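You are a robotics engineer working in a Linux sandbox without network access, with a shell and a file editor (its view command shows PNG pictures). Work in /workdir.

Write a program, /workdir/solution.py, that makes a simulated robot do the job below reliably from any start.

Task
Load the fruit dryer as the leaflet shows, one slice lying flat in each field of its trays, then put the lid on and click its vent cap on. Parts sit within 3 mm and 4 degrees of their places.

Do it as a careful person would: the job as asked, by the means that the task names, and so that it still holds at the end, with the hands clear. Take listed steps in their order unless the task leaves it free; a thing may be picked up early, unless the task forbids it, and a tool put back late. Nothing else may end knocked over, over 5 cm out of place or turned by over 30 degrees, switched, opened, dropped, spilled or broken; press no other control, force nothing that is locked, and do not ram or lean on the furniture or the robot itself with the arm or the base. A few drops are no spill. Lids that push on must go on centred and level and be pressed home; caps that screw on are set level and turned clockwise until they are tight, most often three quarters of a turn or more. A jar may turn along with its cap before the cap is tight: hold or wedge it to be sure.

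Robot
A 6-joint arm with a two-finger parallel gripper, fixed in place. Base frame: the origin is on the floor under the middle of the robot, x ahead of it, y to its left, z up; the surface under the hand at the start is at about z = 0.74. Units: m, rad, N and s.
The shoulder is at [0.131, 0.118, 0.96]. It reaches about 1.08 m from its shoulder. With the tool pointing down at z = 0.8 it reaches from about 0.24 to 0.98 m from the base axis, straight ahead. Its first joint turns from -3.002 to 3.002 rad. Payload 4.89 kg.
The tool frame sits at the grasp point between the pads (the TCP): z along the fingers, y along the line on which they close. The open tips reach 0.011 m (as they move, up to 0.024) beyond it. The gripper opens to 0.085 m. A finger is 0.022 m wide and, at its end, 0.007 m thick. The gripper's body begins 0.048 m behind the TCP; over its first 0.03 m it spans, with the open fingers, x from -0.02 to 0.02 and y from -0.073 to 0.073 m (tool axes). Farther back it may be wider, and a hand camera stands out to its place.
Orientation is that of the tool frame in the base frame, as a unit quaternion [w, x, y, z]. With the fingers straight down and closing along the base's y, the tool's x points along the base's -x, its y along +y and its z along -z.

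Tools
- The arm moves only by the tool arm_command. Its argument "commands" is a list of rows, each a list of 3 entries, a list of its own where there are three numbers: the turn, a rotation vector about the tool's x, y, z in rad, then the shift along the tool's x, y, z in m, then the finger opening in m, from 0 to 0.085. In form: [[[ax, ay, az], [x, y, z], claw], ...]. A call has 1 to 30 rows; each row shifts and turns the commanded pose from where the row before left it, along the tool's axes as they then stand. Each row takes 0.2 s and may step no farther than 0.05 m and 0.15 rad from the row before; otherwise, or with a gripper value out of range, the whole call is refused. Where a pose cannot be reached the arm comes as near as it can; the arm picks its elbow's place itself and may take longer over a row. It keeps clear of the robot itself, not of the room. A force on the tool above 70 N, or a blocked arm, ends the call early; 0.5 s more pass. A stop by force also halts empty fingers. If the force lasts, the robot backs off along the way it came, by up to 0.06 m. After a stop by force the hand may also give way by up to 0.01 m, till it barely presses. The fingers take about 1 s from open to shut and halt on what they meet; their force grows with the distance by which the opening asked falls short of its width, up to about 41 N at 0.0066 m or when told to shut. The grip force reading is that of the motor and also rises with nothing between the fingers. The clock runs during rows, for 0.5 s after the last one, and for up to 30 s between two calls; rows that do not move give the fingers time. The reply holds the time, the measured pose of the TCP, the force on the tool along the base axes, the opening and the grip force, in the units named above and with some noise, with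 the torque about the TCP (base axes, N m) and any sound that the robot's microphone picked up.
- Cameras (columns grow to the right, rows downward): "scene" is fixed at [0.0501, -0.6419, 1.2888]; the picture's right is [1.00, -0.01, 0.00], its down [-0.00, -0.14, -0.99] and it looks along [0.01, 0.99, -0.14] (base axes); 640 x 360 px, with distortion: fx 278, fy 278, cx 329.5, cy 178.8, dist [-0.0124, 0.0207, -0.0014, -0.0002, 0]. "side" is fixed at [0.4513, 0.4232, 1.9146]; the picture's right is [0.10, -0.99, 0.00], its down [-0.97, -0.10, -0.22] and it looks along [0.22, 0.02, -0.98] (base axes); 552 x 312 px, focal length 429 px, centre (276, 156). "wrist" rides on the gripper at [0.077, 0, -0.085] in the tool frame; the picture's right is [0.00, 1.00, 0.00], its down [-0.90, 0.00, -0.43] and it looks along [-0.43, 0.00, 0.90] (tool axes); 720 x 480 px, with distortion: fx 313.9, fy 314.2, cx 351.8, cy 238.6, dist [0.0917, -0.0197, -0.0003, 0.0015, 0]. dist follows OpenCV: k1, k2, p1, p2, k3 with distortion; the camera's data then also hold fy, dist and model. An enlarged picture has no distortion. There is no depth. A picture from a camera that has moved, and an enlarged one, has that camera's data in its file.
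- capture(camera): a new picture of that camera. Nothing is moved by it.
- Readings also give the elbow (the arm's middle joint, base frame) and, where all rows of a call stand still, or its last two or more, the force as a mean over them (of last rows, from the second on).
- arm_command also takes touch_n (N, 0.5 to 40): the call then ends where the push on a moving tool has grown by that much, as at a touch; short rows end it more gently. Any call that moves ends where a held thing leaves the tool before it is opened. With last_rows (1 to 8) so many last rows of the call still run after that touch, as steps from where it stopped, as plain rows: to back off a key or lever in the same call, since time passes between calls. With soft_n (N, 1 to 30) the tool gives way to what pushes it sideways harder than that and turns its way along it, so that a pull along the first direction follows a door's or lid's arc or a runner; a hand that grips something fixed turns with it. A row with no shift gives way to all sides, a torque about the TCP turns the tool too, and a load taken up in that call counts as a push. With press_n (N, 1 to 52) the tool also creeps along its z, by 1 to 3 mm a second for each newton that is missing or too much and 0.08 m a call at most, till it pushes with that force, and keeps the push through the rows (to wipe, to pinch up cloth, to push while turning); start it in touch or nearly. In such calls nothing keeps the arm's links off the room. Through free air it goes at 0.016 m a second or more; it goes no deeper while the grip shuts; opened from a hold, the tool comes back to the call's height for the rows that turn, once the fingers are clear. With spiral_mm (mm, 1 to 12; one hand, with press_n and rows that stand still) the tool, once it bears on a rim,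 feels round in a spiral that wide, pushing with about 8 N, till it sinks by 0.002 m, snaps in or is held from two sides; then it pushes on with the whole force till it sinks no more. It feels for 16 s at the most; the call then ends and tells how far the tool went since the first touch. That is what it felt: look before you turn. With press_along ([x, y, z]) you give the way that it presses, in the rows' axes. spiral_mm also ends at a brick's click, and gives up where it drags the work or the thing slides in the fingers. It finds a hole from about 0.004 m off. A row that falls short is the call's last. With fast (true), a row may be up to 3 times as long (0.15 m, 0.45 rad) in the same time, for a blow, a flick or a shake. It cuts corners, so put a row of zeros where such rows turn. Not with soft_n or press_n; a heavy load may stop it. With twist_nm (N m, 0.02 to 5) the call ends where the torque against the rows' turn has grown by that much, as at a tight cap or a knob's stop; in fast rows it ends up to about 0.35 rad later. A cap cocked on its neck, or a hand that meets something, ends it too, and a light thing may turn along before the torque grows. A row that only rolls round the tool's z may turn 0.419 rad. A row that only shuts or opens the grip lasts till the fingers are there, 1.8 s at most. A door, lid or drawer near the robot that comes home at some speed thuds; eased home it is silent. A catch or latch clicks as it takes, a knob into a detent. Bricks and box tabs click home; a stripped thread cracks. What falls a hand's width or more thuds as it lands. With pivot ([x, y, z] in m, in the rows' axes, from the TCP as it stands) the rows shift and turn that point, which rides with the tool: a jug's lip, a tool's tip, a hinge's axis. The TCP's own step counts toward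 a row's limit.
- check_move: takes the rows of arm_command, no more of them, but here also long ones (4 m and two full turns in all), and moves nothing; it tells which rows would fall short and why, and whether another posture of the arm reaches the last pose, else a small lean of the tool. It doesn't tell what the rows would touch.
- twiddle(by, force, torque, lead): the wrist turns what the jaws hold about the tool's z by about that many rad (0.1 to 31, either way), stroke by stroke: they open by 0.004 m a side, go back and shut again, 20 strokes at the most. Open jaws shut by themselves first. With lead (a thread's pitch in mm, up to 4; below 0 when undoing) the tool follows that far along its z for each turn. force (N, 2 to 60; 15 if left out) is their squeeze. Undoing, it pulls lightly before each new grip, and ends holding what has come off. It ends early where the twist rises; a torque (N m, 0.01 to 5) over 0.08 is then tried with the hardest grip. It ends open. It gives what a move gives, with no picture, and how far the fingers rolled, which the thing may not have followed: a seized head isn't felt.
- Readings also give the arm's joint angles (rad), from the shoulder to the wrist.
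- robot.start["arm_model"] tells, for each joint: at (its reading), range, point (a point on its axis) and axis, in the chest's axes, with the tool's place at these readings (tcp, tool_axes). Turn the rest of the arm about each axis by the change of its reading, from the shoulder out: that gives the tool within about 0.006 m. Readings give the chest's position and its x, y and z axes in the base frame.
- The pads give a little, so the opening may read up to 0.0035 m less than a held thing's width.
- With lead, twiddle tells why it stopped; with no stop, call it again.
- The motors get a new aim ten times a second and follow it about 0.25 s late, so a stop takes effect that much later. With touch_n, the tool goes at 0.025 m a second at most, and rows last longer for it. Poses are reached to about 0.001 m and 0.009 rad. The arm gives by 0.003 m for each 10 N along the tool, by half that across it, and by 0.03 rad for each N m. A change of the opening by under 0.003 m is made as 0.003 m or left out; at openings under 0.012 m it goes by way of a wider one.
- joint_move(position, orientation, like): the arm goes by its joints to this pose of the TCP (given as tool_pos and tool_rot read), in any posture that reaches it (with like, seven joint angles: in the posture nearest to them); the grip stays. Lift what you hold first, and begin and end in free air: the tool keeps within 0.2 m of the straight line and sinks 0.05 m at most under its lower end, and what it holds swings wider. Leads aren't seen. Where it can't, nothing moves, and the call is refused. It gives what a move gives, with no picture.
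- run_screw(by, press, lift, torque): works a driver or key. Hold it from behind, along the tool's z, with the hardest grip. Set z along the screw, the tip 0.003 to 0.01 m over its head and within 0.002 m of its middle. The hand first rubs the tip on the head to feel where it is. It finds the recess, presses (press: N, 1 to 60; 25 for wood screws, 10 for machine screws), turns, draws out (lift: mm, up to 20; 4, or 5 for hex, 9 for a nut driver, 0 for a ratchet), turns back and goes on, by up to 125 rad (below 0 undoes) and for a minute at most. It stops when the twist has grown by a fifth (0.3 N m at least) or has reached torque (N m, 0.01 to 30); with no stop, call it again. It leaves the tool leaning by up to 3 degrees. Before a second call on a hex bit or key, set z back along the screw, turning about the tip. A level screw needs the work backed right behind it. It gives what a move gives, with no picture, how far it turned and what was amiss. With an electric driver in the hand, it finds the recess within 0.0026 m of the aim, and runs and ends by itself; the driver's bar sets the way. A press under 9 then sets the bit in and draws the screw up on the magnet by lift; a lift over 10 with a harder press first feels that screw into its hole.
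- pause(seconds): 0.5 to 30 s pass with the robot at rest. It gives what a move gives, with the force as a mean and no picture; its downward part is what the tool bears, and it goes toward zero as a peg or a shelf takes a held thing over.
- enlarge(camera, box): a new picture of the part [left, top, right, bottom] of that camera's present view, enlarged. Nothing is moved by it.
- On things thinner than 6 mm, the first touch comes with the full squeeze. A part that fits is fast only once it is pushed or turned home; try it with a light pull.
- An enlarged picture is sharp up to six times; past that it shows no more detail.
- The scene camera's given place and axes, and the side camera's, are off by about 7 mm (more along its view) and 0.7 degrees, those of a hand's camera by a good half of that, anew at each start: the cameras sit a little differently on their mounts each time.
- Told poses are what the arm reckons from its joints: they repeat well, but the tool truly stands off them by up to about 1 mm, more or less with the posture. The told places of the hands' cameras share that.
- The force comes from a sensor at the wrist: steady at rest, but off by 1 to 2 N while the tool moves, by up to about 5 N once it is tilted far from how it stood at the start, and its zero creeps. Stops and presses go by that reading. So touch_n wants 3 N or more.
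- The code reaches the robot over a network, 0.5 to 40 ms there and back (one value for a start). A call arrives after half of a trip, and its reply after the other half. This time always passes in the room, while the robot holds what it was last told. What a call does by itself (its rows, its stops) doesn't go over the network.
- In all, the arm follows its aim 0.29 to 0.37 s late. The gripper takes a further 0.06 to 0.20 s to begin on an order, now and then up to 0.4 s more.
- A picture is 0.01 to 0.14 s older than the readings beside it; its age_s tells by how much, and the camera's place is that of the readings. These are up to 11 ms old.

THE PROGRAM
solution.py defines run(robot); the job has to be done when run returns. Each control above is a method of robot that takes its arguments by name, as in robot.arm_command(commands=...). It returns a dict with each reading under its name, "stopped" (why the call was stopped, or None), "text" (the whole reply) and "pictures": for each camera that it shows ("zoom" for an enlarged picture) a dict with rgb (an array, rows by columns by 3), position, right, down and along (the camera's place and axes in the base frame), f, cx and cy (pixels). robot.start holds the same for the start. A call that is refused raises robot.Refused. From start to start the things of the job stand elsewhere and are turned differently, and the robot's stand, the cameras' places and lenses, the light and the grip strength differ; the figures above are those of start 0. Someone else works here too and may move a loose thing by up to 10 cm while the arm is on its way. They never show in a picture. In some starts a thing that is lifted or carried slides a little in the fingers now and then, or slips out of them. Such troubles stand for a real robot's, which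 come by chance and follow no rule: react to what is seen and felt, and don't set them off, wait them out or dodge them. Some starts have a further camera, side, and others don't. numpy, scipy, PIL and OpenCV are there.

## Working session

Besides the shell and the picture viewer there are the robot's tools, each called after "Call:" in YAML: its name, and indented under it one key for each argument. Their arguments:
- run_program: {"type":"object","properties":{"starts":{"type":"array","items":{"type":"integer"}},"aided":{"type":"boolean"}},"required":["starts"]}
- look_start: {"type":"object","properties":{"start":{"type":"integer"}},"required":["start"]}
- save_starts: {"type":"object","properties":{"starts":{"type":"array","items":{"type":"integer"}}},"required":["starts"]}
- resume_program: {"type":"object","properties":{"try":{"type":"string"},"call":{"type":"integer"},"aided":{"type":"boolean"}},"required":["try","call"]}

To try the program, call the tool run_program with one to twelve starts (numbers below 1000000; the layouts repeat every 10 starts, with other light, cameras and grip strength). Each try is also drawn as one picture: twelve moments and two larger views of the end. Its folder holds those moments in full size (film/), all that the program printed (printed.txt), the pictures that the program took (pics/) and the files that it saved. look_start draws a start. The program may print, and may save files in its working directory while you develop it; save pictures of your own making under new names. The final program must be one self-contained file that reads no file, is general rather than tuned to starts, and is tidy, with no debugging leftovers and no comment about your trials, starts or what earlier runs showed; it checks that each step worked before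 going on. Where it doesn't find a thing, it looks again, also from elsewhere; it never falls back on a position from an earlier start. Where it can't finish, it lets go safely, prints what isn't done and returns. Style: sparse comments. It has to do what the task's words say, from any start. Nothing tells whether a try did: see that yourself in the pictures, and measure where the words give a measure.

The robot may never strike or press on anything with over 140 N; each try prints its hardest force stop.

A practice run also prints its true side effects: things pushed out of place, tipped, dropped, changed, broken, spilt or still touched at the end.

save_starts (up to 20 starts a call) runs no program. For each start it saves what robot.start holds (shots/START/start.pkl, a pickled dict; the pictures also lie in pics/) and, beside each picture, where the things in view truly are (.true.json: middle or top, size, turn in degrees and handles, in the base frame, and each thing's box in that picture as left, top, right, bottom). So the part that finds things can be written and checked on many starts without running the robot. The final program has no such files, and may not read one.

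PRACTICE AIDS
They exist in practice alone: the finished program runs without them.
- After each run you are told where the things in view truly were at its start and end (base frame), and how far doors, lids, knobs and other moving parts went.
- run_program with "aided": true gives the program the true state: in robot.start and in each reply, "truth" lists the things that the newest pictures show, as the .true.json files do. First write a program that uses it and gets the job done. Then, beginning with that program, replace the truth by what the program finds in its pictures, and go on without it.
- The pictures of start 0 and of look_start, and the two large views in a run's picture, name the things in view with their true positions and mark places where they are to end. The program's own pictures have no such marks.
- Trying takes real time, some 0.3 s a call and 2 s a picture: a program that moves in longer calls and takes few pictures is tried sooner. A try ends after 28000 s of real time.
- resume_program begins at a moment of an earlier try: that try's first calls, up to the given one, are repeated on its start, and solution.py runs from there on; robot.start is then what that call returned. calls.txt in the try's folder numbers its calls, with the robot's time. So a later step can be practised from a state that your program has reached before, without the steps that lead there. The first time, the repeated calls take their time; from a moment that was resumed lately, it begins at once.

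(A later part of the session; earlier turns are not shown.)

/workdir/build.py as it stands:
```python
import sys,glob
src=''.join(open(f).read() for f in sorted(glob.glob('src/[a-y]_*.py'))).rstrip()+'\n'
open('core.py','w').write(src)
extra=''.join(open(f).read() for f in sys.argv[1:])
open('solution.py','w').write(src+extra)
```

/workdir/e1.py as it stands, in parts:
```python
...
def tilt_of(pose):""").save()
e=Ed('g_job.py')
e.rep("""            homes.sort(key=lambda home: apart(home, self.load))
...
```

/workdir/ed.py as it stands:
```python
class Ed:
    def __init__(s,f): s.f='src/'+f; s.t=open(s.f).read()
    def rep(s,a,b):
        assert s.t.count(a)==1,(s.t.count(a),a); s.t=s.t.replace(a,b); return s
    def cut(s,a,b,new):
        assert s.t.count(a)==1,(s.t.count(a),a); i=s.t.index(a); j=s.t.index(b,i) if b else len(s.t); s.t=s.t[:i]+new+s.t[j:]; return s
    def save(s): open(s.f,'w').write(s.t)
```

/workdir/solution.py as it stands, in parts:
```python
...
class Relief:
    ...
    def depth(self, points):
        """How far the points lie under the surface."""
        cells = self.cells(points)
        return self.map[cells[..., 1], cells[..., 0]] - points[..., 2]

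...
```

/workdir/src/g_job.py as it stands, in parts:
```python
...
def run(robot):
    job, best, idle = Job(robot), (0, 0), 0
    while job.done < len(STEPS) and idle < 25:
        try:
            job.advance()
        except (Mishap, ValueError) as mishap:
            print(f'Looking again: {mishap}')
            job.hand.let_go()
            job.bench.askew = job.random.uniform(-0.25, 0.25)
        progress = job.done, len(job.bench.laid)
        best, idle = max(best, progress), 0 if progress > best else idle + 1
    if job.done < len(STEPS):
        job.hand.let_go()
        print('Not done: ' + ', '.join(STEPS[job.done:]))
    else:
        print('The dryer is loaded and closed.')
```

View /workdir/runs/032_start870127/film.png

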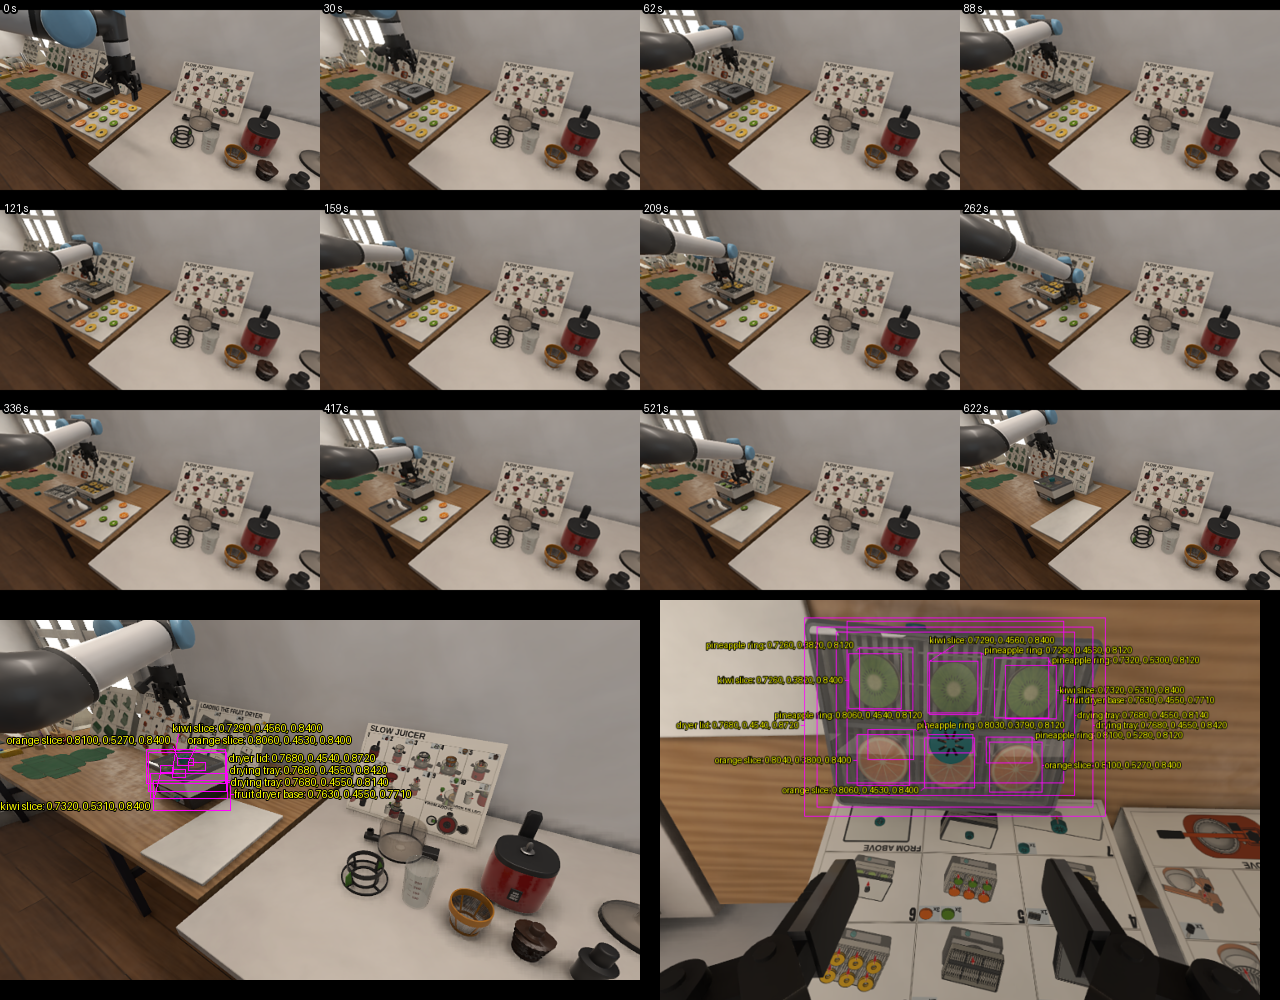

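```bash
cd /workdir && ls runs/032_start103450/pics | tail -4 && cat > endm.py <<'E'
import sys,glob,cv2,numpy as np
ims=[]
for d in sorted(glob.glob(f'runs/{int(sys.argv[1]):03d}_start*')):
    f=sorted(glob.glob(d+'/pics/*wrist.png'))[-1]; im=cv2.imread(f)[0:470,150:570].copy()
    cv2.putText(im,d.split('start')[1],(5,20),0,0.7,(0,0,255),2); ims.append(im)
while len(ims)%4: ims.append(ims[0]*0)
cv2.imwrite('v/a.png',np.vstack([np.hstack(ims[i:i+4]) for i in range(0,len(ims),4)]))
E
python endm.py 32
```

```text
322_wrist.json
322_wrist.png
327_wrist.json
327_wrist.png
```

View /workdir/v/a.png

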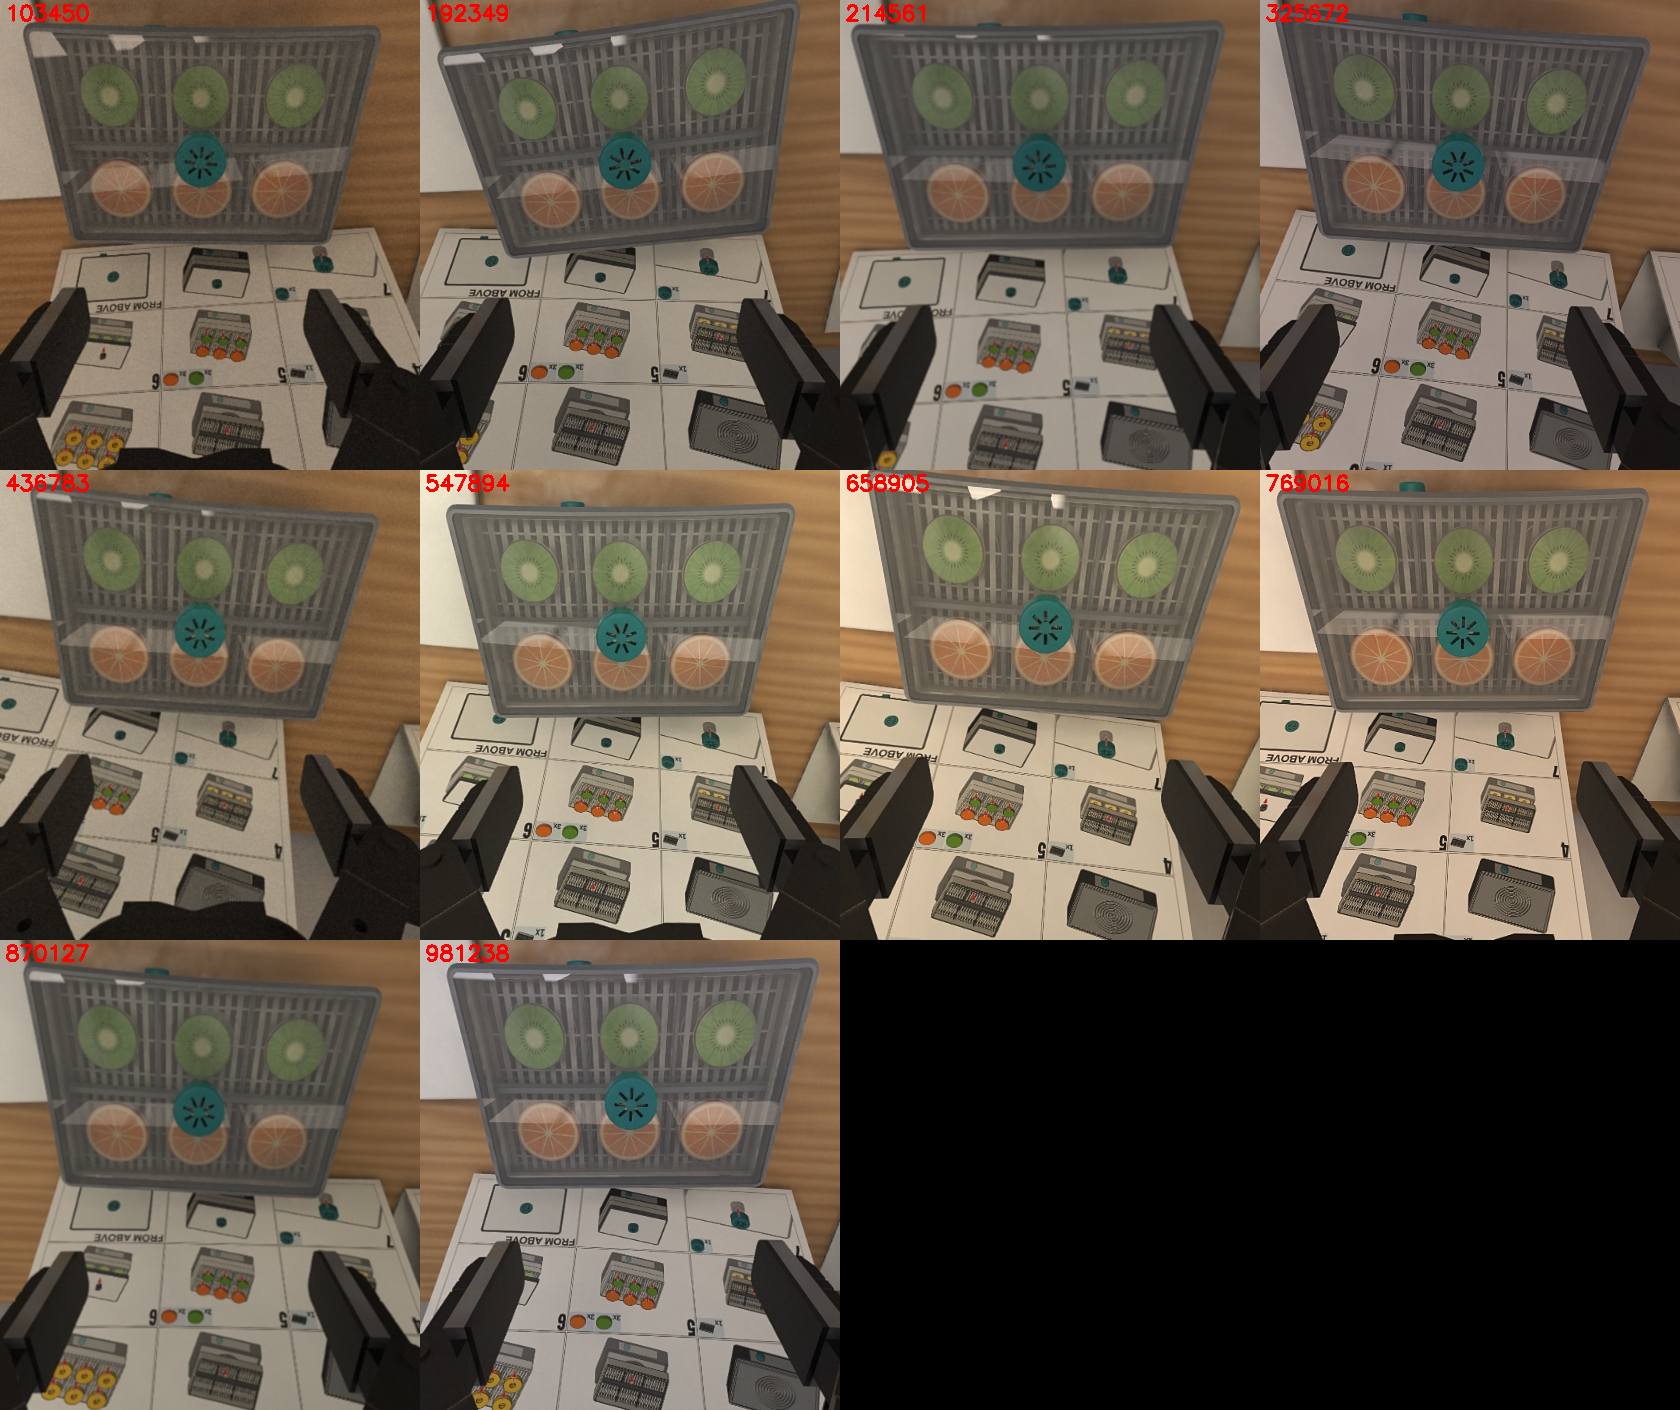

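```bash
cd /workdir && cat > pm.py <<'E'
import sys,glob,cv2,numpy as np
run,a,b=sys.argv[1],int(sys.argv[2]),int(sys.argv[3]); w=int(sys.argv[4]) if len(sys.argv)>4 else 300
d=glob.glob(f'runs/{int(run.split("/")[0]):03d}_start{run.split("/")[1]}')[0]
fs=sorted(glob.glob(d+'/pics/*wrist.png')); print(len(fs)); ims=[]
for i,f in list(enumerate(fs))[a:b]:
    im=cv2.resize(cv2.imread(f),(w,w*2//3),interpolation=cv2.INTER_AREA); cv2.putText(im,str(i),(3,16),0,0.6,(0,0,255),2); ims.append(im)
n=1500//w
while len(ims)%n: ims.append(ims[0]*0)
cv2.imwrite('v/a.png',np.vstack([np.hstack(ims[i:i+n]) for i in range(0,len(ims),n)]))
E
python pm.py 32/870127 13 28; sed -n 25,60p runs/032_start870127/calls.txt | awk '{printf "%s:%s:%s ", $1,$2,substr($4,1,3)}'
```

```text
92
25:54.8:arm 26:54.8:cap 27:62.3:arm 28:62.3:cap 29:65.7:arm 30:65.7:cap 31:67.1:arm 32:70.2:arm 33:71.7:arm 34:71.7:cap 35:76.9:arm 36:77.0:cap 37:80.3:arm 38:81.4:arm 39:82.8:arm 40:86.1:arm 41:86.2:cap 42:88.1:arm 43:88.1:cap 44:92.1:arm 45:92.1:cap 46:97.5:arm 47:98.6:arm 48:100.7:arm 49:100.7:cap 50:106.9:arm 51:106.9:cap 52:110.7:arm 53:112.3:arm 54:113.8:arm 55:114.9:arm 56:116.2:arm 57:118.7:arm 58:118.7:cap 59:121.4:arm 60:125.1:arm 
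```

View /workdir/v/a.png

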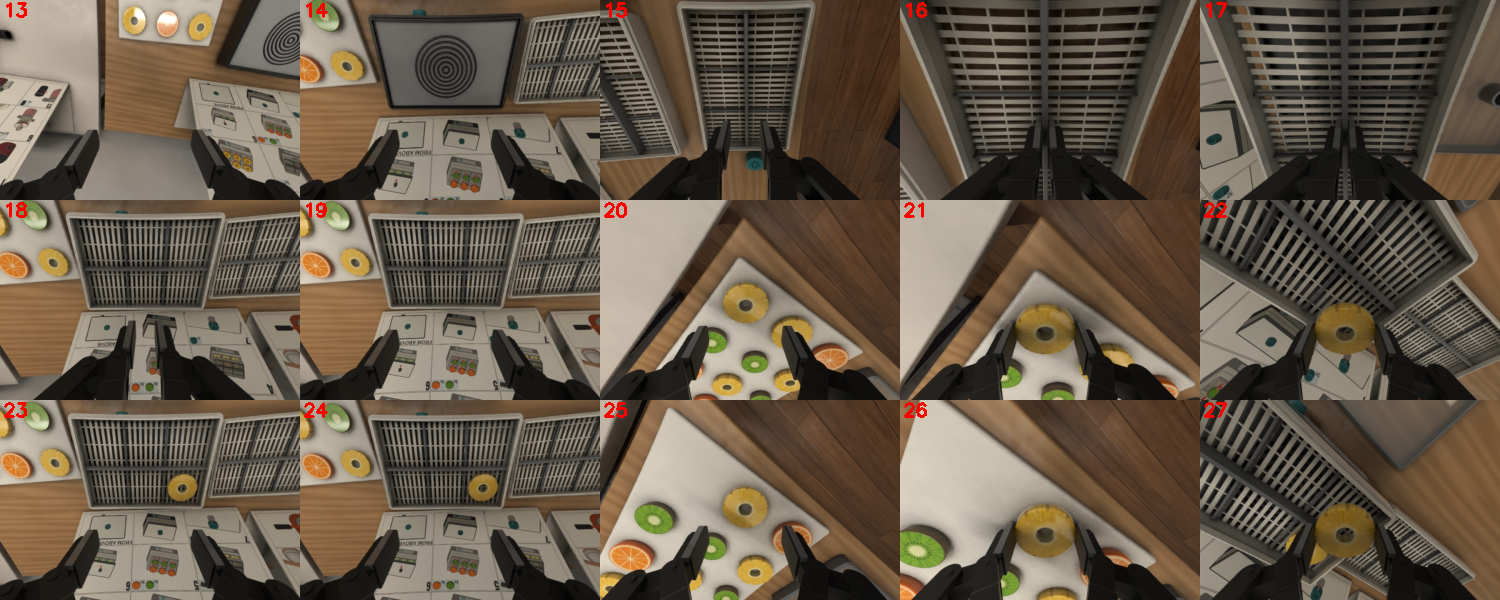

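```bash
cd /workdir && python pm.py 32/870127 43 58
```

```text
92
```

View /workdir/v/a.png

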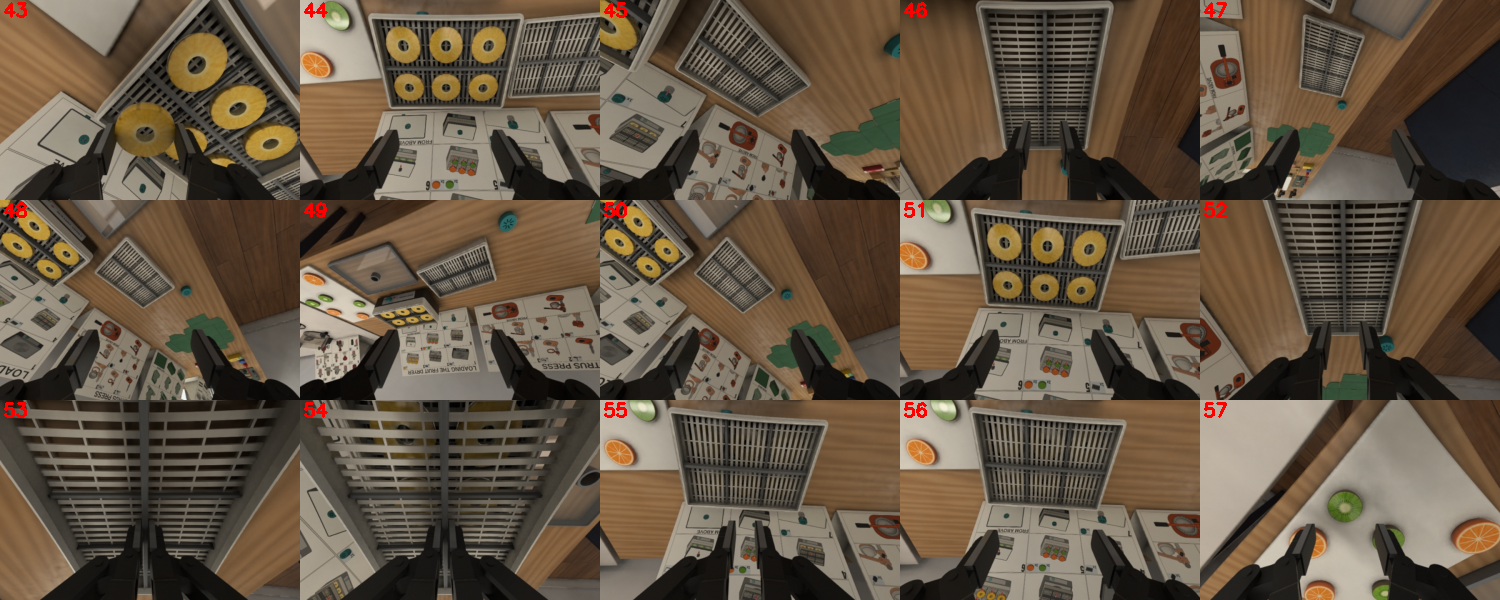

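```bash
cd /workdir && python - <<'E'
from ed import Ed
Ed('g_job.py').rep("""        print('The dryer is loaded and closed.')""","""        print('The dryer is loaded and closed; its cap', 'clicked.' if job.arm.heard_snap else 'is at its full depth.')""").save()
E
python build.py && awk 'length>120' solution.py | wc -l && tail -20 solution.py
```

```text
0
            self.hand.stray = 'cap', raised(bench.top, GLASS_TOP)
            raise Mishap('the cap does not go home')


def run(robot):
    job, best, idle = Job(robot), (0, 0), 0
    while job.done < len(STEPS) and idle < 25:
        try:
            job.advance()
        except (Mishap, ValueError) as mishap:
            print(f'Looking again: {mishap}')
            job.hand.let_go()
            job.bench.askew = job.random.uniform(-0.25, 0.25)
        progress = job.done, len(job.bench.laid)
        best, idle = max(best, progress), 0 if progress > best else idle + 1
    if job.done < len(STEPS):
        job.hand.let_go()
        print('Not done: ' + ', '.join(STEPS[job.done:]))
    else:
        print('The dryer is loaded and closed; its cap', 'clicked.' if job.arm.heard_snap else 'is at its full depth.')
```

Call:
run_program:
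  starts: [305110,416221,527332,638443,749554,850665,961776,172887,283998,394009,505123,616238]
  aided: false

```text
start 305110: the program ran to its end; ended at 580 s after 288 calls; force stops 0; side effects: none; picture: runs/033_start305110/film.png
truly, at the start (base frame, m): fruit dryer base middle [0.765, 0.45, 0.771], turned -95.0 degrees; drying tray middle [0.564, 0.706, 0.756], turned -89.0 degrees; pineapple ring middle [0.793, 0.259, 0.757], turned -91.0 degrees; pineapple ring middle [0.708, 0.176, 0.757], turned -24.0 degrees; pineapple ring middle [0.54, 0.093, 0.757], turned 43.0 degrees; pineapple ring middle [0.792, 0.091, 0.757], turned 110.0 degrees; pineapple ring middle [0.625, 0.26, 0.757], turned 177.0 degrees; pineapple ring middle [0.54, 0.177, 0.757], turned -116.0 degrees; drying tray middle [0.764, 0.715, 0.756], turned -89.0 degrees; orange slice middle [0.708, 0.092, 0.757], turned -91.0 degrees; orange slice middle [0.541, 0.261, 0.757], turned -24.0 degrees; orange slice middle [0.792, 0.175, 0.757], turned 43.0 degrees; kiwi slice middle [0.709, 0.26, 0.757], turned 110.0 degrees; kiwi slice middle [0.624, 0.092, 0.757], turned 177.0 degrees; kiwi slice middle [0.624, 0.176, 0.757], turned -116.0 degrees; dryer lid middle [0.568, 0.44, 0.758], turned -90.0 degrees
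truly, at the end (base frame, m): fruit dryer base middle [0.765, 0.45, 0.771], turned -95.0 degrees; drying tray middle [0.769, 0.449, 0.814], turned -95.0 degrees; pineapple ring middle [0.801, 0.372, 0.812], turned -105.0 degrees; pineapple ring middle [0.73, 0.453, 0.812], turned -24.0 degrees; pineapple ring middle [0.816, 0.518, 0.812], turned 43.0 degrees; pineapple ring middle [0.724, 0.379, 0.812], turned 153.0 degrees; pineapple ring middle [0.808, 0.446, 0.812], turned 177.0 degrees; pineapple ring middle [0.737, 0.527, 0.812], turned -116.0 degrees; drying tray middle [0.769, 0.449, 0.842], turned -96.0 degrees; orange slice middle [0.808, 0.444, 0.84], turned -90.0 degrees; orange slice middle [0.816, 0.518, 0.84], turned -24.0 degrees; orange slice middle [0.801, 0.37, 0.84], turned 43.0 degrees; kiwi slice middle [0.724, 0.379, 0.84], turned 111.0 degrees; kiwi slice middle [0.737, 0.526, 0.84], turned 178.0 degrees; kiwi slice middle [0.731, 0.453, 0.84], turned -115.0 degrees; dryer lid middle [0.77, 0.449, 0.872], turned -96.0 degrees
The dryer is loaded and closed; its cap clicked.

start 416221: the program ran to its end; ended at 565 s after 288 calls; force stops 0; side effects: none; picture: runs/033_start416221/film.png
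truly, at the start (base frame, m): fruit dryer base middle [0.768, 0.44, 0.771], turned -89.0 degrees; drying tray middle [0.554, 0.72, 0.756], turned -89.0 degrees; pineapple ring middle [0.762, 0.258, 0.757], turned -89.0 degrees; pineapple ring middle [0.68, 0.172, 0.757], turned -22.0 degrees; pineapple ring middle [0.515, 0.083, 0.757], turned 45.0 degrees; pineapple ring middle [0.766, 0.09, 0.757], turned 112.0 degrees; pineapple ring middle [0.594, 0.254, 0.757], turned 179.0 degrees; pineapple ring middle [0.512, 0.167, 0.757], turned -114.0 degrees; drying tray middle [0.775, 0.705, 0.756], turned -99.0 degrees; orange slice middle [0.683, 0.088, 0.757], turned -89.0 degrees; orange slice middle [0.51, 0.251, 0.757], turned -22.0 degrees; orange slice middle [0.764, 0.174, 0.757], turned 45.0 degrees; kiwi slice middle [0.678, 0.256, 0.757], turned 112.0 degrees; kiwi slice middle [0.599, 0.086, 0.757], turned 179.0 degrees; kiwi slice middle [0.596, 0.17, 0.757], turned -114.0 degrees; dryer lid middle [0.568, 0.44, 0.758], turned -90.0 degrees
truly, at the end (base frame, m): fruit dryer base middle [0.768, 0.44, 0.771], turned -89.0 degrees; drying tray middle [0.772, 0.44, 0.814], turned -89.0 degrees; pineapple ring middle [0.735, 0.366, 0.812], turned -103.0 degrees; pineapple ring middle [0.733, 0.44, 0.812], turned -25.0 degrees; pineapple ring middle [0.81, 0.516, 0.812], turned 45.0 degrees; pineapple ring middle [0.813, 0.367, 0.812], turned 113.0 degrees; pineapple ring middle [0.812, 0.442, 0.812], turned 179.0 degrees; pineapple ring middle [0.732, 0.514, 0.812], turned -114.0 degrees; drying tray middle [0.772, 0.44, 0.842], turned -89.0 degrees; orange slice middle [0.811, 0.441, 0.84], turned -88.0 degrees; orange slice middle [0.81, 0.515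, 0.84], turned -21.0 degrees; orange slice middle [0.813, 0.368, 0.84], turned 48.0 degrees; kiwi slice middle [0.735, 0.366, 0.84], turned 127.0 degrees; kiwi slice middle [0.732, 0.513, 0.84], turned 180.0 degrees; kiwi slice middle [0.733, 0.44, 0.84], turned -113.0 degrees; dryer lid middle [0.772, 0.44, 0.872], turned -89.0 degrees
The dryer is loaded and closed; its cap clicked.

start 527332: the program ran to its end; ended at 560 s after 287 calls; force stops 0; side effects: none; picture: runs/033_start527332/film.png
truly, at the start (base frame, m): fruit dryer base middle [0.765, 0.456, 0.771], turned -89.0 degrees; drying tray middle [0.565, 0.708, 0.756], turned -95.0 degrees; pineapple ring middle [0.797, 0.253, 0.757], turned -87.0 degrees; pineapple ring middle [0.718, 0.164, 0.757], turned -20.0 degrees; pineapple ring middle [0.556, 0.071, 0.757], turned 47.0 degrees; pineapple ring middle [0.807, 0.086, 0.757], turned 114.0 degrees; pineapple ring middle [0.629, 0.243, 0.757], turned -179.0 degrees; pineapple ring middle [0.55, 0.154, 0.757], turned -112.0 degrees; drying tray middle [0.782, 0.719, 0.756], turned -87.0 degrees; orange slice middle [0.723, 0.081, 0.757], turned -87.0 degrees; orange slice middle [0.545, 0.238, 0.757], turned -20.0 degrees; orange slice middle [0.802, 0.169, 0.757], turned 47.0 degrees; kiwi slice middle [0.713, 0.248, 0.757], turned 114.0 degrees; kiwi slice middle [0.639, 0.076, 0.757], turned -179.0 degrees; kiwi slice middle [0.634, 0.159, 0.757], turned -112.0 degrees; dryer lid middle [0.568, 0.44, 0.758], turned -90.0 degrees
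truly, at the end (base frame, m): fruit dryer base middle [0.765, 0.456, 0.771], turned -89.0 degrees; drying tray middle [0.77, 0.456, 0.814], turned -89.0 degrees; pineapple ring middle [0.81, 0.384, 0.812], turned -87.0 degrees; pineapple ring middle [0.731, 0.455, 0.812], turned -20.0 degrees; pineapple ring middle [0.807, 0.532, 0.812], turned 48.0 degrees; pineapple ring middle [0.732, 0.381, 0.812], turned 115.0 degrees; pineapple ring middle [0.808, 0.458, 0.812], turned -179.0 degrees; pineapple ring middle [0.73, 0.53, 0.812], turned -112.0 degrees; drying tray middle [0.769, 0.456, 0.842], turned -89.0 degrees; orange slice middle [0.809, 0.457, 0.84], turned -86.0 degrees; orange slice middle [0.807, 0.532, 0.84], turned -19.0 degrees; orange slice middle [0.81, 0.384, 0.84], turned 48.0 degrees; kiwi slice middle [0.732, 0.381, 0.84], turned 115.0 degrees; kiwi slice middle [0.729, 0.528, 0.84], turned -178.0 degrees; kiwi slice middle [0.73, 0.455, 0.84], turned -111.0 degrees; dryer lid middle [0.77, 0.456, 0.872], turned -89.0 degrees
The dryer is loaded and closed; its cap clicked.

start 638443: the program ran to its end; ended at 574 s after 296 calls; force stops 0; side effects: none; picture: runs/033_start638443/film.png
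truly, at the start (base frame, m): fruit dryer base middle [0.761, 0.44, 0.771], turned -90.0 degrees; drying tray middle [0.585, 0.72, 0.756], turned -91.0 degrees; pineapple ring middle [0.761, 0.258, 0.757], turned -90.0 degrees; pineapple ring middle [0.676, 0.174, 0.757], turned -23.0 degrees; pineapple ring middle [0.508, 0.09, 0.757], turned 44.0 degrees; pineapple ring middle [0.76, 0.09, 0.757], turned 111.0 degrees; pineapple ring middle [0.593, 0.258, 0.757], turned 178.0 degrees; pineapple ring middle [0.508, 0.174, 0.757], turned -115.0 degrees; drying tray middle [0.778, 0.713, 0.756], turned -84.0 degrees; orange slice middle [0.676, 0.09, 0.757], turned -90.0 degrees; orange slice middle [0.509, 0.258, 0.757], turned -23.0 degrees; orange slice middle [0.76, 0.174, 0.757], turned 44.0 degrees; kiwi slice middle [0.677, 0.258, 0.757], turned 111.0 degrees; kiwi slice middle [0.592, 0.09, 0.757], turned 178.0 degrees; kiwi slice middle [0.592, 0.174, 0.757], turned -115.0 degrees; dryer lid middle [0.57, 0.441, 0.758], turned -89.0 degrees
truly, at the end (base frame, m): fruit dryer base middle [0.761, 0.44, 0.771], turned -90.0 degrees; drying tray middle [0.765, 0.44, 0.814], turned -90.0 degrees; pineapple ring middle [0.726, 0.366, 0.812], turned -104.0 degrees; pineapple ring middle [0.727, 0.44, 0.812], turned -23.0 degrees; pineapple ring middle [0.804, 0.515, 0.812], turned 44.0 degrees; pineapple ring middle [0.804, 0.366, 0.812], turned 111.0 degrees; pineapple ring middle [0.805, 0.441, 0.812], turned 178.0 degrees; pineapple ring middle [0.726, 0.514, 0.812], turned -115.0 degrees; drying tray middle [0.765, 0.44, 0.842], turned -90.0 degrees; orange slice middle [0.805, 0.44, 0.84], turned -90.0 degrees; orange slice middle [0.804, 0.515,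 0.84], turned -23.0 degrees; orange slice middle [0.804, 0.366, 0.84], turned 44.0 degrees; kiwi slice middle [0.726, 0.365, 0.84], turned 124.0 degrees; kiwi slice middle [0.725, 0.513, 0.84], turned 178.0 degrees; kiwi slice middle [0.726, 0.44, 0.84], turned -115.0 degrees; dryer lid middle [0.765, 0.44, 0.872], turned -90.0 degrees
The dryer is loaded and closed; its cap clicked.

start 749554: the program ran to its end; ended at 605 s after 309 calls; force stops 0; side effects: none; picture: runs/033_start749554/film.png
truly, at the start (base frame, m): fruit dryer base middle [0.767, 0.432, 0.771], turned -86.0 degrees; drying tray middle [0.565, 0.716, 0.756], turned -90.0 degrees; pineapple ring middle [0.798, 0.245, 0.757], turned -90.0 degrees; pineapple ring middle [0.714, 0.161, 0.757], turned -23.0 degrees; pineapple ring middle [0.545, 0.079, 0.757], turned 44.0 degrees; pineapple ring middle [0.797, 0.077, 0.757], turned 111.0 degrees; pineapple ring middle [0.63, 0.246, 0.757], turned 178.0 degrees; pineapple ring middle [0.546, 0.163, 0.757], turned -115.0 degrees; drying tray middle [0.768, 0.692, 0.756], turned -92.0 degrees; orange slice middle [0.713, 0.077, 0.757], turned -90.0 degrees; orange slice middle [0.546, 0.247, 0.757], turned -23.0 degrees; orange slice middle [0.798, 0.161, 0.757], turned 44.0 degrees; kiwi slice middle [0.714, 0.245, 0.757], turned 111.0 degrees; kiwi slice middle [0.629, 0.078, 0.757], turned 178.0 degrees; kiwi slice middle [0.63, 0.162, 0.757], turned -115.0 degrees; dryer lid middle [0.568, 0.445, 0.758], turned -91.0 degrees
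truly, at the end (base frame, m): fruit dryer base middle [0.767, 0.432, 0.771], turned -86.0 degrees; drying tray middle [0.771, 0.433, 0.814], turned -86.0 degrees; pineapple ring middle [0.738, 0.355, 0.812], turned -90.0 degrees; pineapple ring middle [0.734, 0.43, 0.812], turned -24.0 degrees; pineapple ring middle [0.804, 0.51, 0.812], turned 40.0 degrees; pineapple ring middle [0.815, 0.362, 0.812], turned 111.0 degrees; pineapple ring middle [0.811, 0.436, 0.812], turned 178.0 degrees; pineapple ring middle [0.728, 0.503, 0.812], turned -116.0 degrees; drying tray middle [0.771, 0.432, 0.842], turned -86.0 degrees; orange slice middle [0.81, 0.436, 0.84], turned -90.0 degrees; orange slice middle [0.805, 0.509, 0.84], turned -23.0 degrees; orange slice middle [0.815, 0.362, 0.84], turned 43.0 degrees; kiwi slice middle [0.739, 0.356, 0.84], turned 25.0 degrees; kiwi slice middle [0.727, 0.503, 0.84], turned 177.0 degrees; kiwi slice middle [0.733, 0.43, 0.84], turned -116.0 degrees; dryer lid middle [0.772, 0.432, 0.872], turned -86.0 degrees
Looking again: the cap does not lie in the fingers as it should
The dryer is loaded and closed; its cap clicked.

start 850665: the program ran to its end; ended at 557 s after 287 calls; force stops 0; side effects: none; picture: runs/033_start850665/film.png
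truly, at the start (base frame, m): fruit dryer base middle [0.769, 0.424, 0.771], turned -89.0 degrees; drying tray middle [0.571, 0.698, 0.756], turned -91.0 degrees; pineapple ring middle [0.791, 0.241, 0.757], turned -90.0 degrees; pineapple ring middle [0.707, 0.157, 0.757], turned -23.0 degrees; pineapple ring middle [0.539, 0.073, 0.757], turned 44.0 degrees; pineapple ring middle [0.791, 0.073, 0.757], turned 111.0 degrees; pineapple ring middle [0.623, 0.241, 0.757], turned 178.0 degrees; pineapple ring middle [0.539, 0.157, 0.757], turned -115.0 degrees; drying tray middle [0.77, 0.707, 0.756], turned -92.0 degrees; orange slice middle [0.707, 0.073, 0.757], turned -90.0 degrees; orange slice middle [0.539, 0.241, 0.757], turned -23.0 degrees; orange slice middle [0.791, 0.157, 0.757], turned 44.0 degrees; kiwi slice middle [0.707, 0.241, 0.757], turned 111.0 degrees; kiwi slice middle [0.623, 0.073, 0.757], turned 178.0 degrees; kiwi slice middle [0.623, 0.157, 0.757], turned -115.0 degrees; dryer lid middle [0.575, 0.436, 0.758], turned -86.0 degrees
truly, at the end (base frame, m): fruit dryer base middle [0.769, 0.424, 0.771], turned -89.0 degrees; drying tray middle [0.774, 0.425, 0.814], turned -89.0 degrees; pineapple ring middle [0.814, 0.351, 0.812], turned -104.0 degrees; pineapple ring middle [0.735, 0.424, 0.812], turned -23.0 degrees; pineapple ring middle [0.811, 0.5, 0.812], turned 44.0 degrees; pineapple ring middle [0.736, 0.349, 0.812], turned 111.0 degrees; pineapple ring middle [0.813, 0.426, 0.812], turned 179.0 degrees; pineapple ring middle [0.734, 0.498, 0.812], turned -115.0 degrees; drying tray middle [0.774, 0.425, 0.842], turned -89.0 degrees; orange slice middle [0.813, 0.426, 0.84], turned -90.0 degrees; orange slice middle [0.811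, 0.499, 0.84], turned -23.0 degrees; orange slice middle [0.815, 0.351, 0.84], turned 44.0 degrees; kiwi slice middle [0.737, 0.35, 0.84], turned 26.0 degrees; kiwi slice middle [0.734, 0.497, 0.84], turned 172.0 degrees; kiwi slice middle [0.735, 0.424, 0.84], turned -115.0 degrees; dryer lid middle [0.774, 0.424, 0.872], turned -89.0 degrees
The dryer is loaded and closed; its cap clicked.

start 961776: the program ran to its end; ended at 1606 s after 639 calls; force stops 0; side effects: dryer orange2 broken; picture: runs/033_start961776/film.png
truly, at the start (base frame, m): fruit dryer base middle [0.775, 0.456, 0.771], turned -89.0 degrees; drying tray middle [0.566, 0.722, 0.756], turned -89.0 degrees; pineapple ring middle [0.815, 0.261, 0.757], turned -90.0 degrees; pineapple ring middle [0.73, 0.178, 0.757], turned -23.0 degrees; pineapple ring middle [0.562, 0.096, 0.757], turned 44.0 degrees; pineapple ring middle [0.814, 0.093, 0.757], turned 111.0 degrees; pineapple ring middle [0.647, 0.263, 0.757], turned 178.0 degrees; pineapple ring middle [0.562, 0.18, 0.757], turned -115.0 degrees; drying tray middle [0.774, 0.714, 0.756], turned -89.0 degrees; orange slice middle [0.73, 0.094, 0.757], turned -90.0 degrees; orange slice middle [0.563, 0.264, 0.757], turned -23.0 degrees; orange slice middle [0.814, 0.177, 0.757], turned 44.0 degrees; kiwi slice middle [0.731, 0.262, 0.757], turned 111.0 degrees; kiwi slice middle [0.646, 0.095, 0.757], turned 178.0 degrees; kiwi slice middle [0.646, 0.179, 0.757], turned -115.0 degrees; dryer lid middle [0.579, 0.448, 0.758], turned -93.0 degrees
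truly, at the end (base frame, m): fruit dryer base middle [0.775, 0.456, 0.771], turned -89.0 degrees; drying tray middle [0.779, 0.457, 0.814], turned -89.0 degrees; pineapple ring middle [0.82, 0.384, 0.812], turned -91.0 degrees; pineapple ring middle [0.74, 0.456, 0.812], turned -24.0 degrees; pineapple ring middle [0.817, 0.532, 0.812], turned 43.0 degrees; pineapple ring middle [0.742, 0.382, 0.812], turned 111.0 degrees; pineapple ring middle [0.819, 0.457, 0.812], turned 178.0 degrees; pineapple ring middle [0.739, 0.531, 0.812], turned -116.0 degrees; drying tray middle [0.779, 0.457, 0.842], turned -88.0 degrees; orange slice middle [0.818, 0.458, 0.84], turned -91.0 degrees; orange slice middle [0.816, 0.533, 0.84], turned -24.0 degrees; orange slice middle [0.562, 0.264, 0.757], turned 49.0 degrees; kiwi slice middle [0.731, 0.262, 0.757], turned 111.0 degrees; kiwi slice middle [0.738, 0.53, 0.84], turned 177.0 degrees; kiwi slice middle [0.741, 0.457, 0.84], turned -116.0 degrees; dryer lid middle [0.579, 0.448, 0.758], turned -93.0 degrees
Looking again: the orange does not lie in the fingers as it should
Looking again: the orange does not lie in the fingers as it should
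Looking again: the orange does not lie in the fingers as it should
Looking again: the fingers met something above the orange
Looking again: the fingers met something above the orange
Looking again: the fingers met something above the orange
Not done: fill it, put the lid on, put the cap on, click the cap home

start 172887: the program ran to its end; ended at 577 s after 293 calls; force stops 0; side effects: none; picture: runs/033_start172887/film.png
truly, at the start (base frame, m): fruit dryer base middle [0.763, 0.455, 0.771], turned -92.0 degrees; drying tray middle [0.558, 0.717, 0.756], turned -93.0 degrees; pineapple ring middle [0.762, 0.255, 0.757], turned -87.0 degrees; pineapple ring middle [0.683, 0.167, 0.757], turned -20.0 degrees; pineapple ring middle [0.52, 0.073, 0.757], turned 47.0 degrees; pineapple ring middle [0.772, 0.088, 0.757], turned 114.0 degrees; pineapple ring middle [0.594, 0.246, 0.757], turned -179.0 degrees; pineapple ring middle [0.515, 0.157, 0.757], turned -112.0 degrees; drying tray middle [0.775, 0.72, 0.756], turned -89.0 degrees; orange slice middle [0.688, 0.083, 0.757], turned -87.0 degrees; orange slice middle [0.511, 0.241, 0.757], turned -20.0 degrees; orange slice middle [0.767, 0.172, 0.757], turned 47.0 degrees; kiwi slice middle [0.678, 0.251, 0.757], turned 114.0 degrees; kiwi slice middle [0.604, 0.078, 0.757], turned -179.0 degrees; kiwi slice middle [0.599, 0.162, 0.757], turned -112.0 degrees; dryer lid middle [0.566, 0.454, 0.758], turned -91.0 degrees
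truly, at the end (base frame, m): fruit dryer base middle [0.763, 0.455, 0.771], turned -92.0 degrees; drying tray middle [0.767, 0.454, 0.814], turned -92.0 degrees; pineapple ring middle [0.804, 0.38, 0.812], turned -87.0 degrees; pineapple ring middle [0.728, 0.455, 0.812], turned -20.0 degrees; pineapple ring middle [0.808, 0.527, 0.812], turned 47.0 degrees; pineapple ring middle [0.725, 0.382, 0.812], turned 115.0 degrees; pineapple ring middle [0.806, 0.453, 0.812], turned -179.0 degrees; pineapple ring middle [0.73, 0.53, 0.812], turned -112.0 degrees; drying tray middle [0.766, 0.454, 0.842], turned -92.0 degrees; orange slice middle [0.806, 0.454, 0.84], turned -86.0 degrees; orange slice middle [0.809, 0.527, 0.84], turned -19.0 degrees; orange slice middle [0.803, 0.379, 0.84], turned 47.0 degrees; kiwi slice middle [0.725, 0.382, 0.84], turned 115.0 degrees; kiwi slice middle [0.729, 0.529, 0.84], turned -179.0 degrees; kiwi slice middle [0.727, 0.456, 0.84], turned -112.0 degrees; dryer lid middle [0.766, 0.453, 0.872], turned -92.0 degrees
The dryer is loaded and closed; its cap clicked.

start 283998: the program ran to its end; ended at 572 s after 296 calls; force stops 0; side effects: none; picture: runs/033_start283998/film.png
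truly, at the start (base frame, m): fruit dryer base middle [0.761, 0.429, 0.771], turned -89.0 degrees; drying tray middle [0.577, 0.713, 0.756], turned -89.0 degrees; pineapple ring middle [0.761, 0.25, 0.757], turned -87.0 degrees; pineapple ring middle [0.681, 0.162, 0.757], turned -20.0 degrees; pineapple ring middle [0.517, 0.071, 0.757], turned 47.0 degrees; pineapple ring middle [0.769, 0.082, 0.757], turned 114.0 degrees; pineapple ring middle [0.593, 0.242, 0.757], turned -179.0 degrees; pineapple ring middle [0.513, 0.155, 0.757], turned -112.0 degrees; drying tray middle [0.777, 0.7, 0.756], turned -83.0 degrees; orange slice middle [0.685, 0.078, 0.757], turned -87.0 degrees; orange slice middle [0.51, 0.239, 0.757], turned -20.0 degrees; orange slice middle [0.765, 0.166, 0.757], turned 47.0 degrees; kiwi slice middle [0.677, 0.246, 0.757], turned 114.0 degrees; kiwi slice middle [0.601, 0.074, 0.757], turned -179.0 degrees; kiwi slice middle [0.597, 0.158, 0.757], turned -112.0 degrees; dryer lid middle [0.56, 0.449, 0.758], turned -89.0 degrees
truly, at the end (base frame, m): fruit dryer base middle [0.761, 0.429, 0.771], turned -89.0 degrees; drying tray middle [0.766, 0.429, 0.814], turned -89.0 degrees; pineapple ring middle [0.729, 0.354, 0.812], turned -106.0 degrees; pineapple ring middle [0.728, 0.429, 0.812], turned -24.0 degrees; pineapple ring middle [0.804, 0.504, 0.812], turned 47.0 degrees; pineapple ring middle [0.807, 0.356, 0.812], turned 110.0 degrees; pineapple ring middle [0.805, 0.429, 0.812], turned 180.0 degrees; pineapple ring middle [0.726, 0.502, 0.812], turned -113.0 degrees; drying tray middle [0.766, 0.429, 0.842], turned -89.0 degrees; orange slice middle [0.805, 0.429, 0.84], turned -91.0 degrees; orange slice middle [0.804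, 0.504, 0.84], turned -24.0 degrees; orange slice middle [0.807, 0.356, 0.84], turned 43.0 degrees; kiwi slice middle [0.728, 0.353, 0.84], turned 139.0 degrees; kiwi slice middle [0.727, 0.502, 0.84], turned 177.0 degrees; kiwi slice middle [0.727, 0.427, 0.84], turned -117.0 degrees; dryer lid middle [0.766, 0.429, 0.872], turned -89.0 degrees
Looking again: the pineapple is not where it was
The dryer is loaded and closed; its cap clicked.

start 394009: the program ran to its end; ended at 692 s after 354 calls; force stops 0; side effects: none; picture: runs/033_start394009/film.png
truly, at the start (base frame, m): fruit dryer base middle [0.763, 0.455, 0.771], turned -90.0 degrees; drying tray middle [0.555, 0.718, 0.756], turned -92.0 degrees; pineapple ring middle [0.777, 0.241, 0.757], turned -93.0 degrees; pineapple ring middle [0.689, 0.161, 0.757], turned -26.0 degrees; pineapple ring middle [0.517, 0.086, 0.757], turned 41.0 degrees; pineapple ring middle [0.768, 0.073, 0.757], turned 108.0 degrees; pineapple ring middle [0.609, 0.249, 0.757], turned 175.0 degrees; pineapple ring middle [0.521, 0.17, 0.757], turned -118.0 degrees; drying tray middle [0.767, 0.71, 0.756], turned -90.0 degrees; orange slice middle [0.684, 0.077, 0.757], turned -93.0 degrees; orange slice middle [0.525, 0.254, 0.757], turned -26.0 degrees; orange slice middle [0.773, 0.157, 0.757], turned 41.0 degrees; kiwi slice middle [0.693, 0.245, 0.757], turned 108.0 degrees; kiwi slice middle [0.6, 0.081, 0.757], turned 175.0 degrees; kiwi slice middle [0.605, 0.165, 0.757], turned -118.0 degrees; dryer lid middle [0.565, 0.439, 0.758], turned -97.0 degrees
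truly, at the end (base frame, m): fruit dryer base middle [0.763, 0.455, 0.771], turned -90.0 degrees; drying tray middle [0.768, 0.455, 0.814], turned -90.0 degrees; pineapple ring middle [0.808, 0.38, 0.812], turned -96.0 degrees; pineapple ring middle [0.729, 0.454, 0.812], turned -30.0 degrees; pineapple ring middle [0.807, 0.528, 0.812], turned 41.0 degrees; pineapple ring middle [0.73, 0.38, 0.812], turned 104.0 degrees; pineapple ring middle [0.807, 0.455, 0.812], turned 172.0 degrees; pineapple ring middle [0.729, 0.528, 0.812], turned -122.0 degrees; drying tray middle [0.768, 0.454, 0.842], turned -90.0 degrees; orange slice middle [0.807, 0.454, 0.84], turned -86.0 degrees; orange slice middle [0.807, 0.529, 0.84], turned -16.0 degrees; orange slice middle [0.808, 0.38, 0.84], turned 48.0 degrees; kiwi slice middle [0.729, 0.379, 0.84], turned 115.0 degrees; kiwi slice middle [0.73, 0.528, 0.84], turned -178.0 degrees; kiwi slice middle [0.73, 0.454, 0.84], turned -107.0 degrees; dryer lid middle [0.768, 0.454, 0.872], turned -90.0 degrees
Looking again: the fingers met something above the pineapple
Looking again: the tray does not lie in the fingers as it should
The dryer is loaded and closed; its cap clicked.

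start 505123: the program ran to its end; ended at 561 s after 291 calls; force stops 0; side effects: none; picture: runs/033_start505123/film.png
truly, at the start (base frame, m): fruit dryer base middle [0.761, 0.44, 0.771], turned -90.0 degrees; drying tray middle [0.585, 0.72, 0.756], turned -91.0 degrees; pineapple ring middle [0.761, 0.258, 0.757], turned -90.0 degrees; pineapple ring middle [0.676, 0.174, 0.757], turned -23.0 degrees; pineapple ring middle [0.508, 0.09, 0.757], turned 44.0 degrees; pineapple ring middle [0.76, 0.09, 0.757], turned 111.0 degrees; pineapple ring middle [0.593, 0.258, 0.757], turned 178.0 degrees; pineapple ring middle [0.508, 0.174, 0.757], turned -115.0 degrees; drying tray middle [0.778, 0.713, 0.756], turned -84.0 degrees; orange slice middle [0.676, 0.09, 0.757], turned -90.0 degrees; orange slice middle [0.509, 0.258, 0.757], turned -23.0 degrees; orange slice middle [0.76, 0.174, 0.757], turned 44.0 degrees; kiwi slice middle [0.677, 0.258, 0.757], turned 111.0 degrees; kiwi slice middle [0.592, 0.09, 0.757], turned 178.0 degrees; kiwi slice middle [0.592, 0.174, 0.757], turned -115.0 degrees; dryer lid middle [0.57, 0.441, 0.758], turned -89.0 degrees
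truly, at the end (base frame, m): fruit dryer base middle [0.761, 0.44, 0.771], turned -90.0 degrees; drying tray middle [0.765, 0.44, 0.814], turned -90.0 degrees; pineapple ring middle [0.727, 0.366, 0.812], turned -105.0 degrees; pineapple ring middle [0.727, 0.44, 0.812], turned -23.0 degrees; pineapple ring middle [0.804, 0.515, 0.812], turned 44.0 degrees; pineapple ring middle [0.804, 0.367, 0.812], turned 111.0 degrees; pineapple ring middle [0.804, 0.44, 0.812], turned 178.0 degrees; pineapple ring middle [0.727, 0.515, 0.812], turned -115.0 degrees; drying tray middle [0.765, 0.44, 0.842], turned -90.0 degrees; orange slice middle [0.804, 0.441, 0.84], turned -90.0 degrees; orange slice middle [0.804, 0.515, 0.84], turned -23.0 degrees; orange slice middle [0.804, 0.366, 0.84], turned 44.0 degrees; kiwi slice middle [0.725, 0.367, 0.84], turned 125.0 degrees; kiwi slice middle [0.726, 0.514, 0.84], turned 178.0 degrees; kiwi slice middle [0.726, 0.441, 0.84], turned -115.0 degrees; dryer lid middle [0.765, 0.44, 0.872], turned -90.0 degrees
The dryer is loaded and closed; its cap clicked.

start 616238: the program ran to its end; ended at 710 s after 353 calls; force stops 0; side effects: none; picture: runs/033_start616238/film.png
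truly, at the start (base frame, m): fruit dryer base middle [0.761, 0.43, 0.771], turned -89.0 degrees; drying tray middle [0.576, 0.713, 0.756], turned -89.0 degrees; pineapple ring middle [0.761, 0.25, 0.757], turned -87.0 degrees; pineapple ring middle [0.681, 0.162, 0.757], turned -20.0 degrees; pineapple ring middle [0.517, 0.071, 0.757], turned 47.0 degrees; pineapple ring middle [0.769, 0.082, 0.757], turned 114.0 degrees; pineapple ring middle [0.593, 0.242, 0.757], turned -179.0 degrees; pineapple ring middle [0.513, 0.155, 0.757], turned -112.0 degrees; drying tray middle [0.777, 0.7, 0.756], turned -83.0 degrees; orange slice middle [0.685, 0.078, 0.757], turned -87.0 degrees; orange slice middle [0.509, 0.239, 0.757], turned -20.0 degrees; orange slice middle [0.765, 0.166, 0.757], turned 47.0 degrees; kiwi slice middle [0.677, 0.246, 0.757], turned 114.0 degrees; kiwi slice middle [0.601, 0.075, 0.757], turned -179.0 degrees; kiwi slice middle [0.597, 0.159, 0.757], turned -112.0 degrees; dryer lid middle [0.56, 0.45, 0.758], turned -89.0 degrees
truly, at the end (base frame, m): fruit dryer base middle [0.761, 0.43, 0.771], turned -89.0 degrees; drying tray middle [0.765, 0.429, 0.814], turned -89.0 degrees; pineapple ring middle [0.728, 0.355, 0.812], turned -105.0 degrees; pineapple ring middle [0.727, 0.429, 0.812], turned -25.0 degrees; pineapple ring middle [0.803, 0.504, 0.812], turned 46.0 degrees; pineapple ring middle [0.806, 0.357, 0.812], turned 110.0 degrees; pineapple ring middle [0.805, 0.43, 0.812], turned 177.0 degrees; pineapple ring middle [0.726, 0.502, 0.812], turned -118.0 degrees; drying tray middle [0.764, 0.429, 0.842], turned -89.0 degrees; orange slice middle [0.803, 0.43, 0.84], turned -80.0 degrees; orange slice middle [0.802,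 0.505, 0.84], turned -13.0 degrees; orange slice middle [0.805, 0.357, 0.84], turned 54.0 degrees; kiwi slice middle [0.727, 0.355, 0.84], turned 134.0 degrees; kiwi slice middle [0.724, 0.503, 0.84], turned -172.0 degrees; kiwi slice middle [0.725, 0.428, 0.84], turned -102.0 degrees; dryer lid middle [0.764, 0.43, 0.872], turned -89.0 degrees
Looking again: the pineapple does not lie in the fingers as it should
Looking again: the tray does not lie in the fingers as it should
The dryer is loaded and closed; its cap clicked.
```

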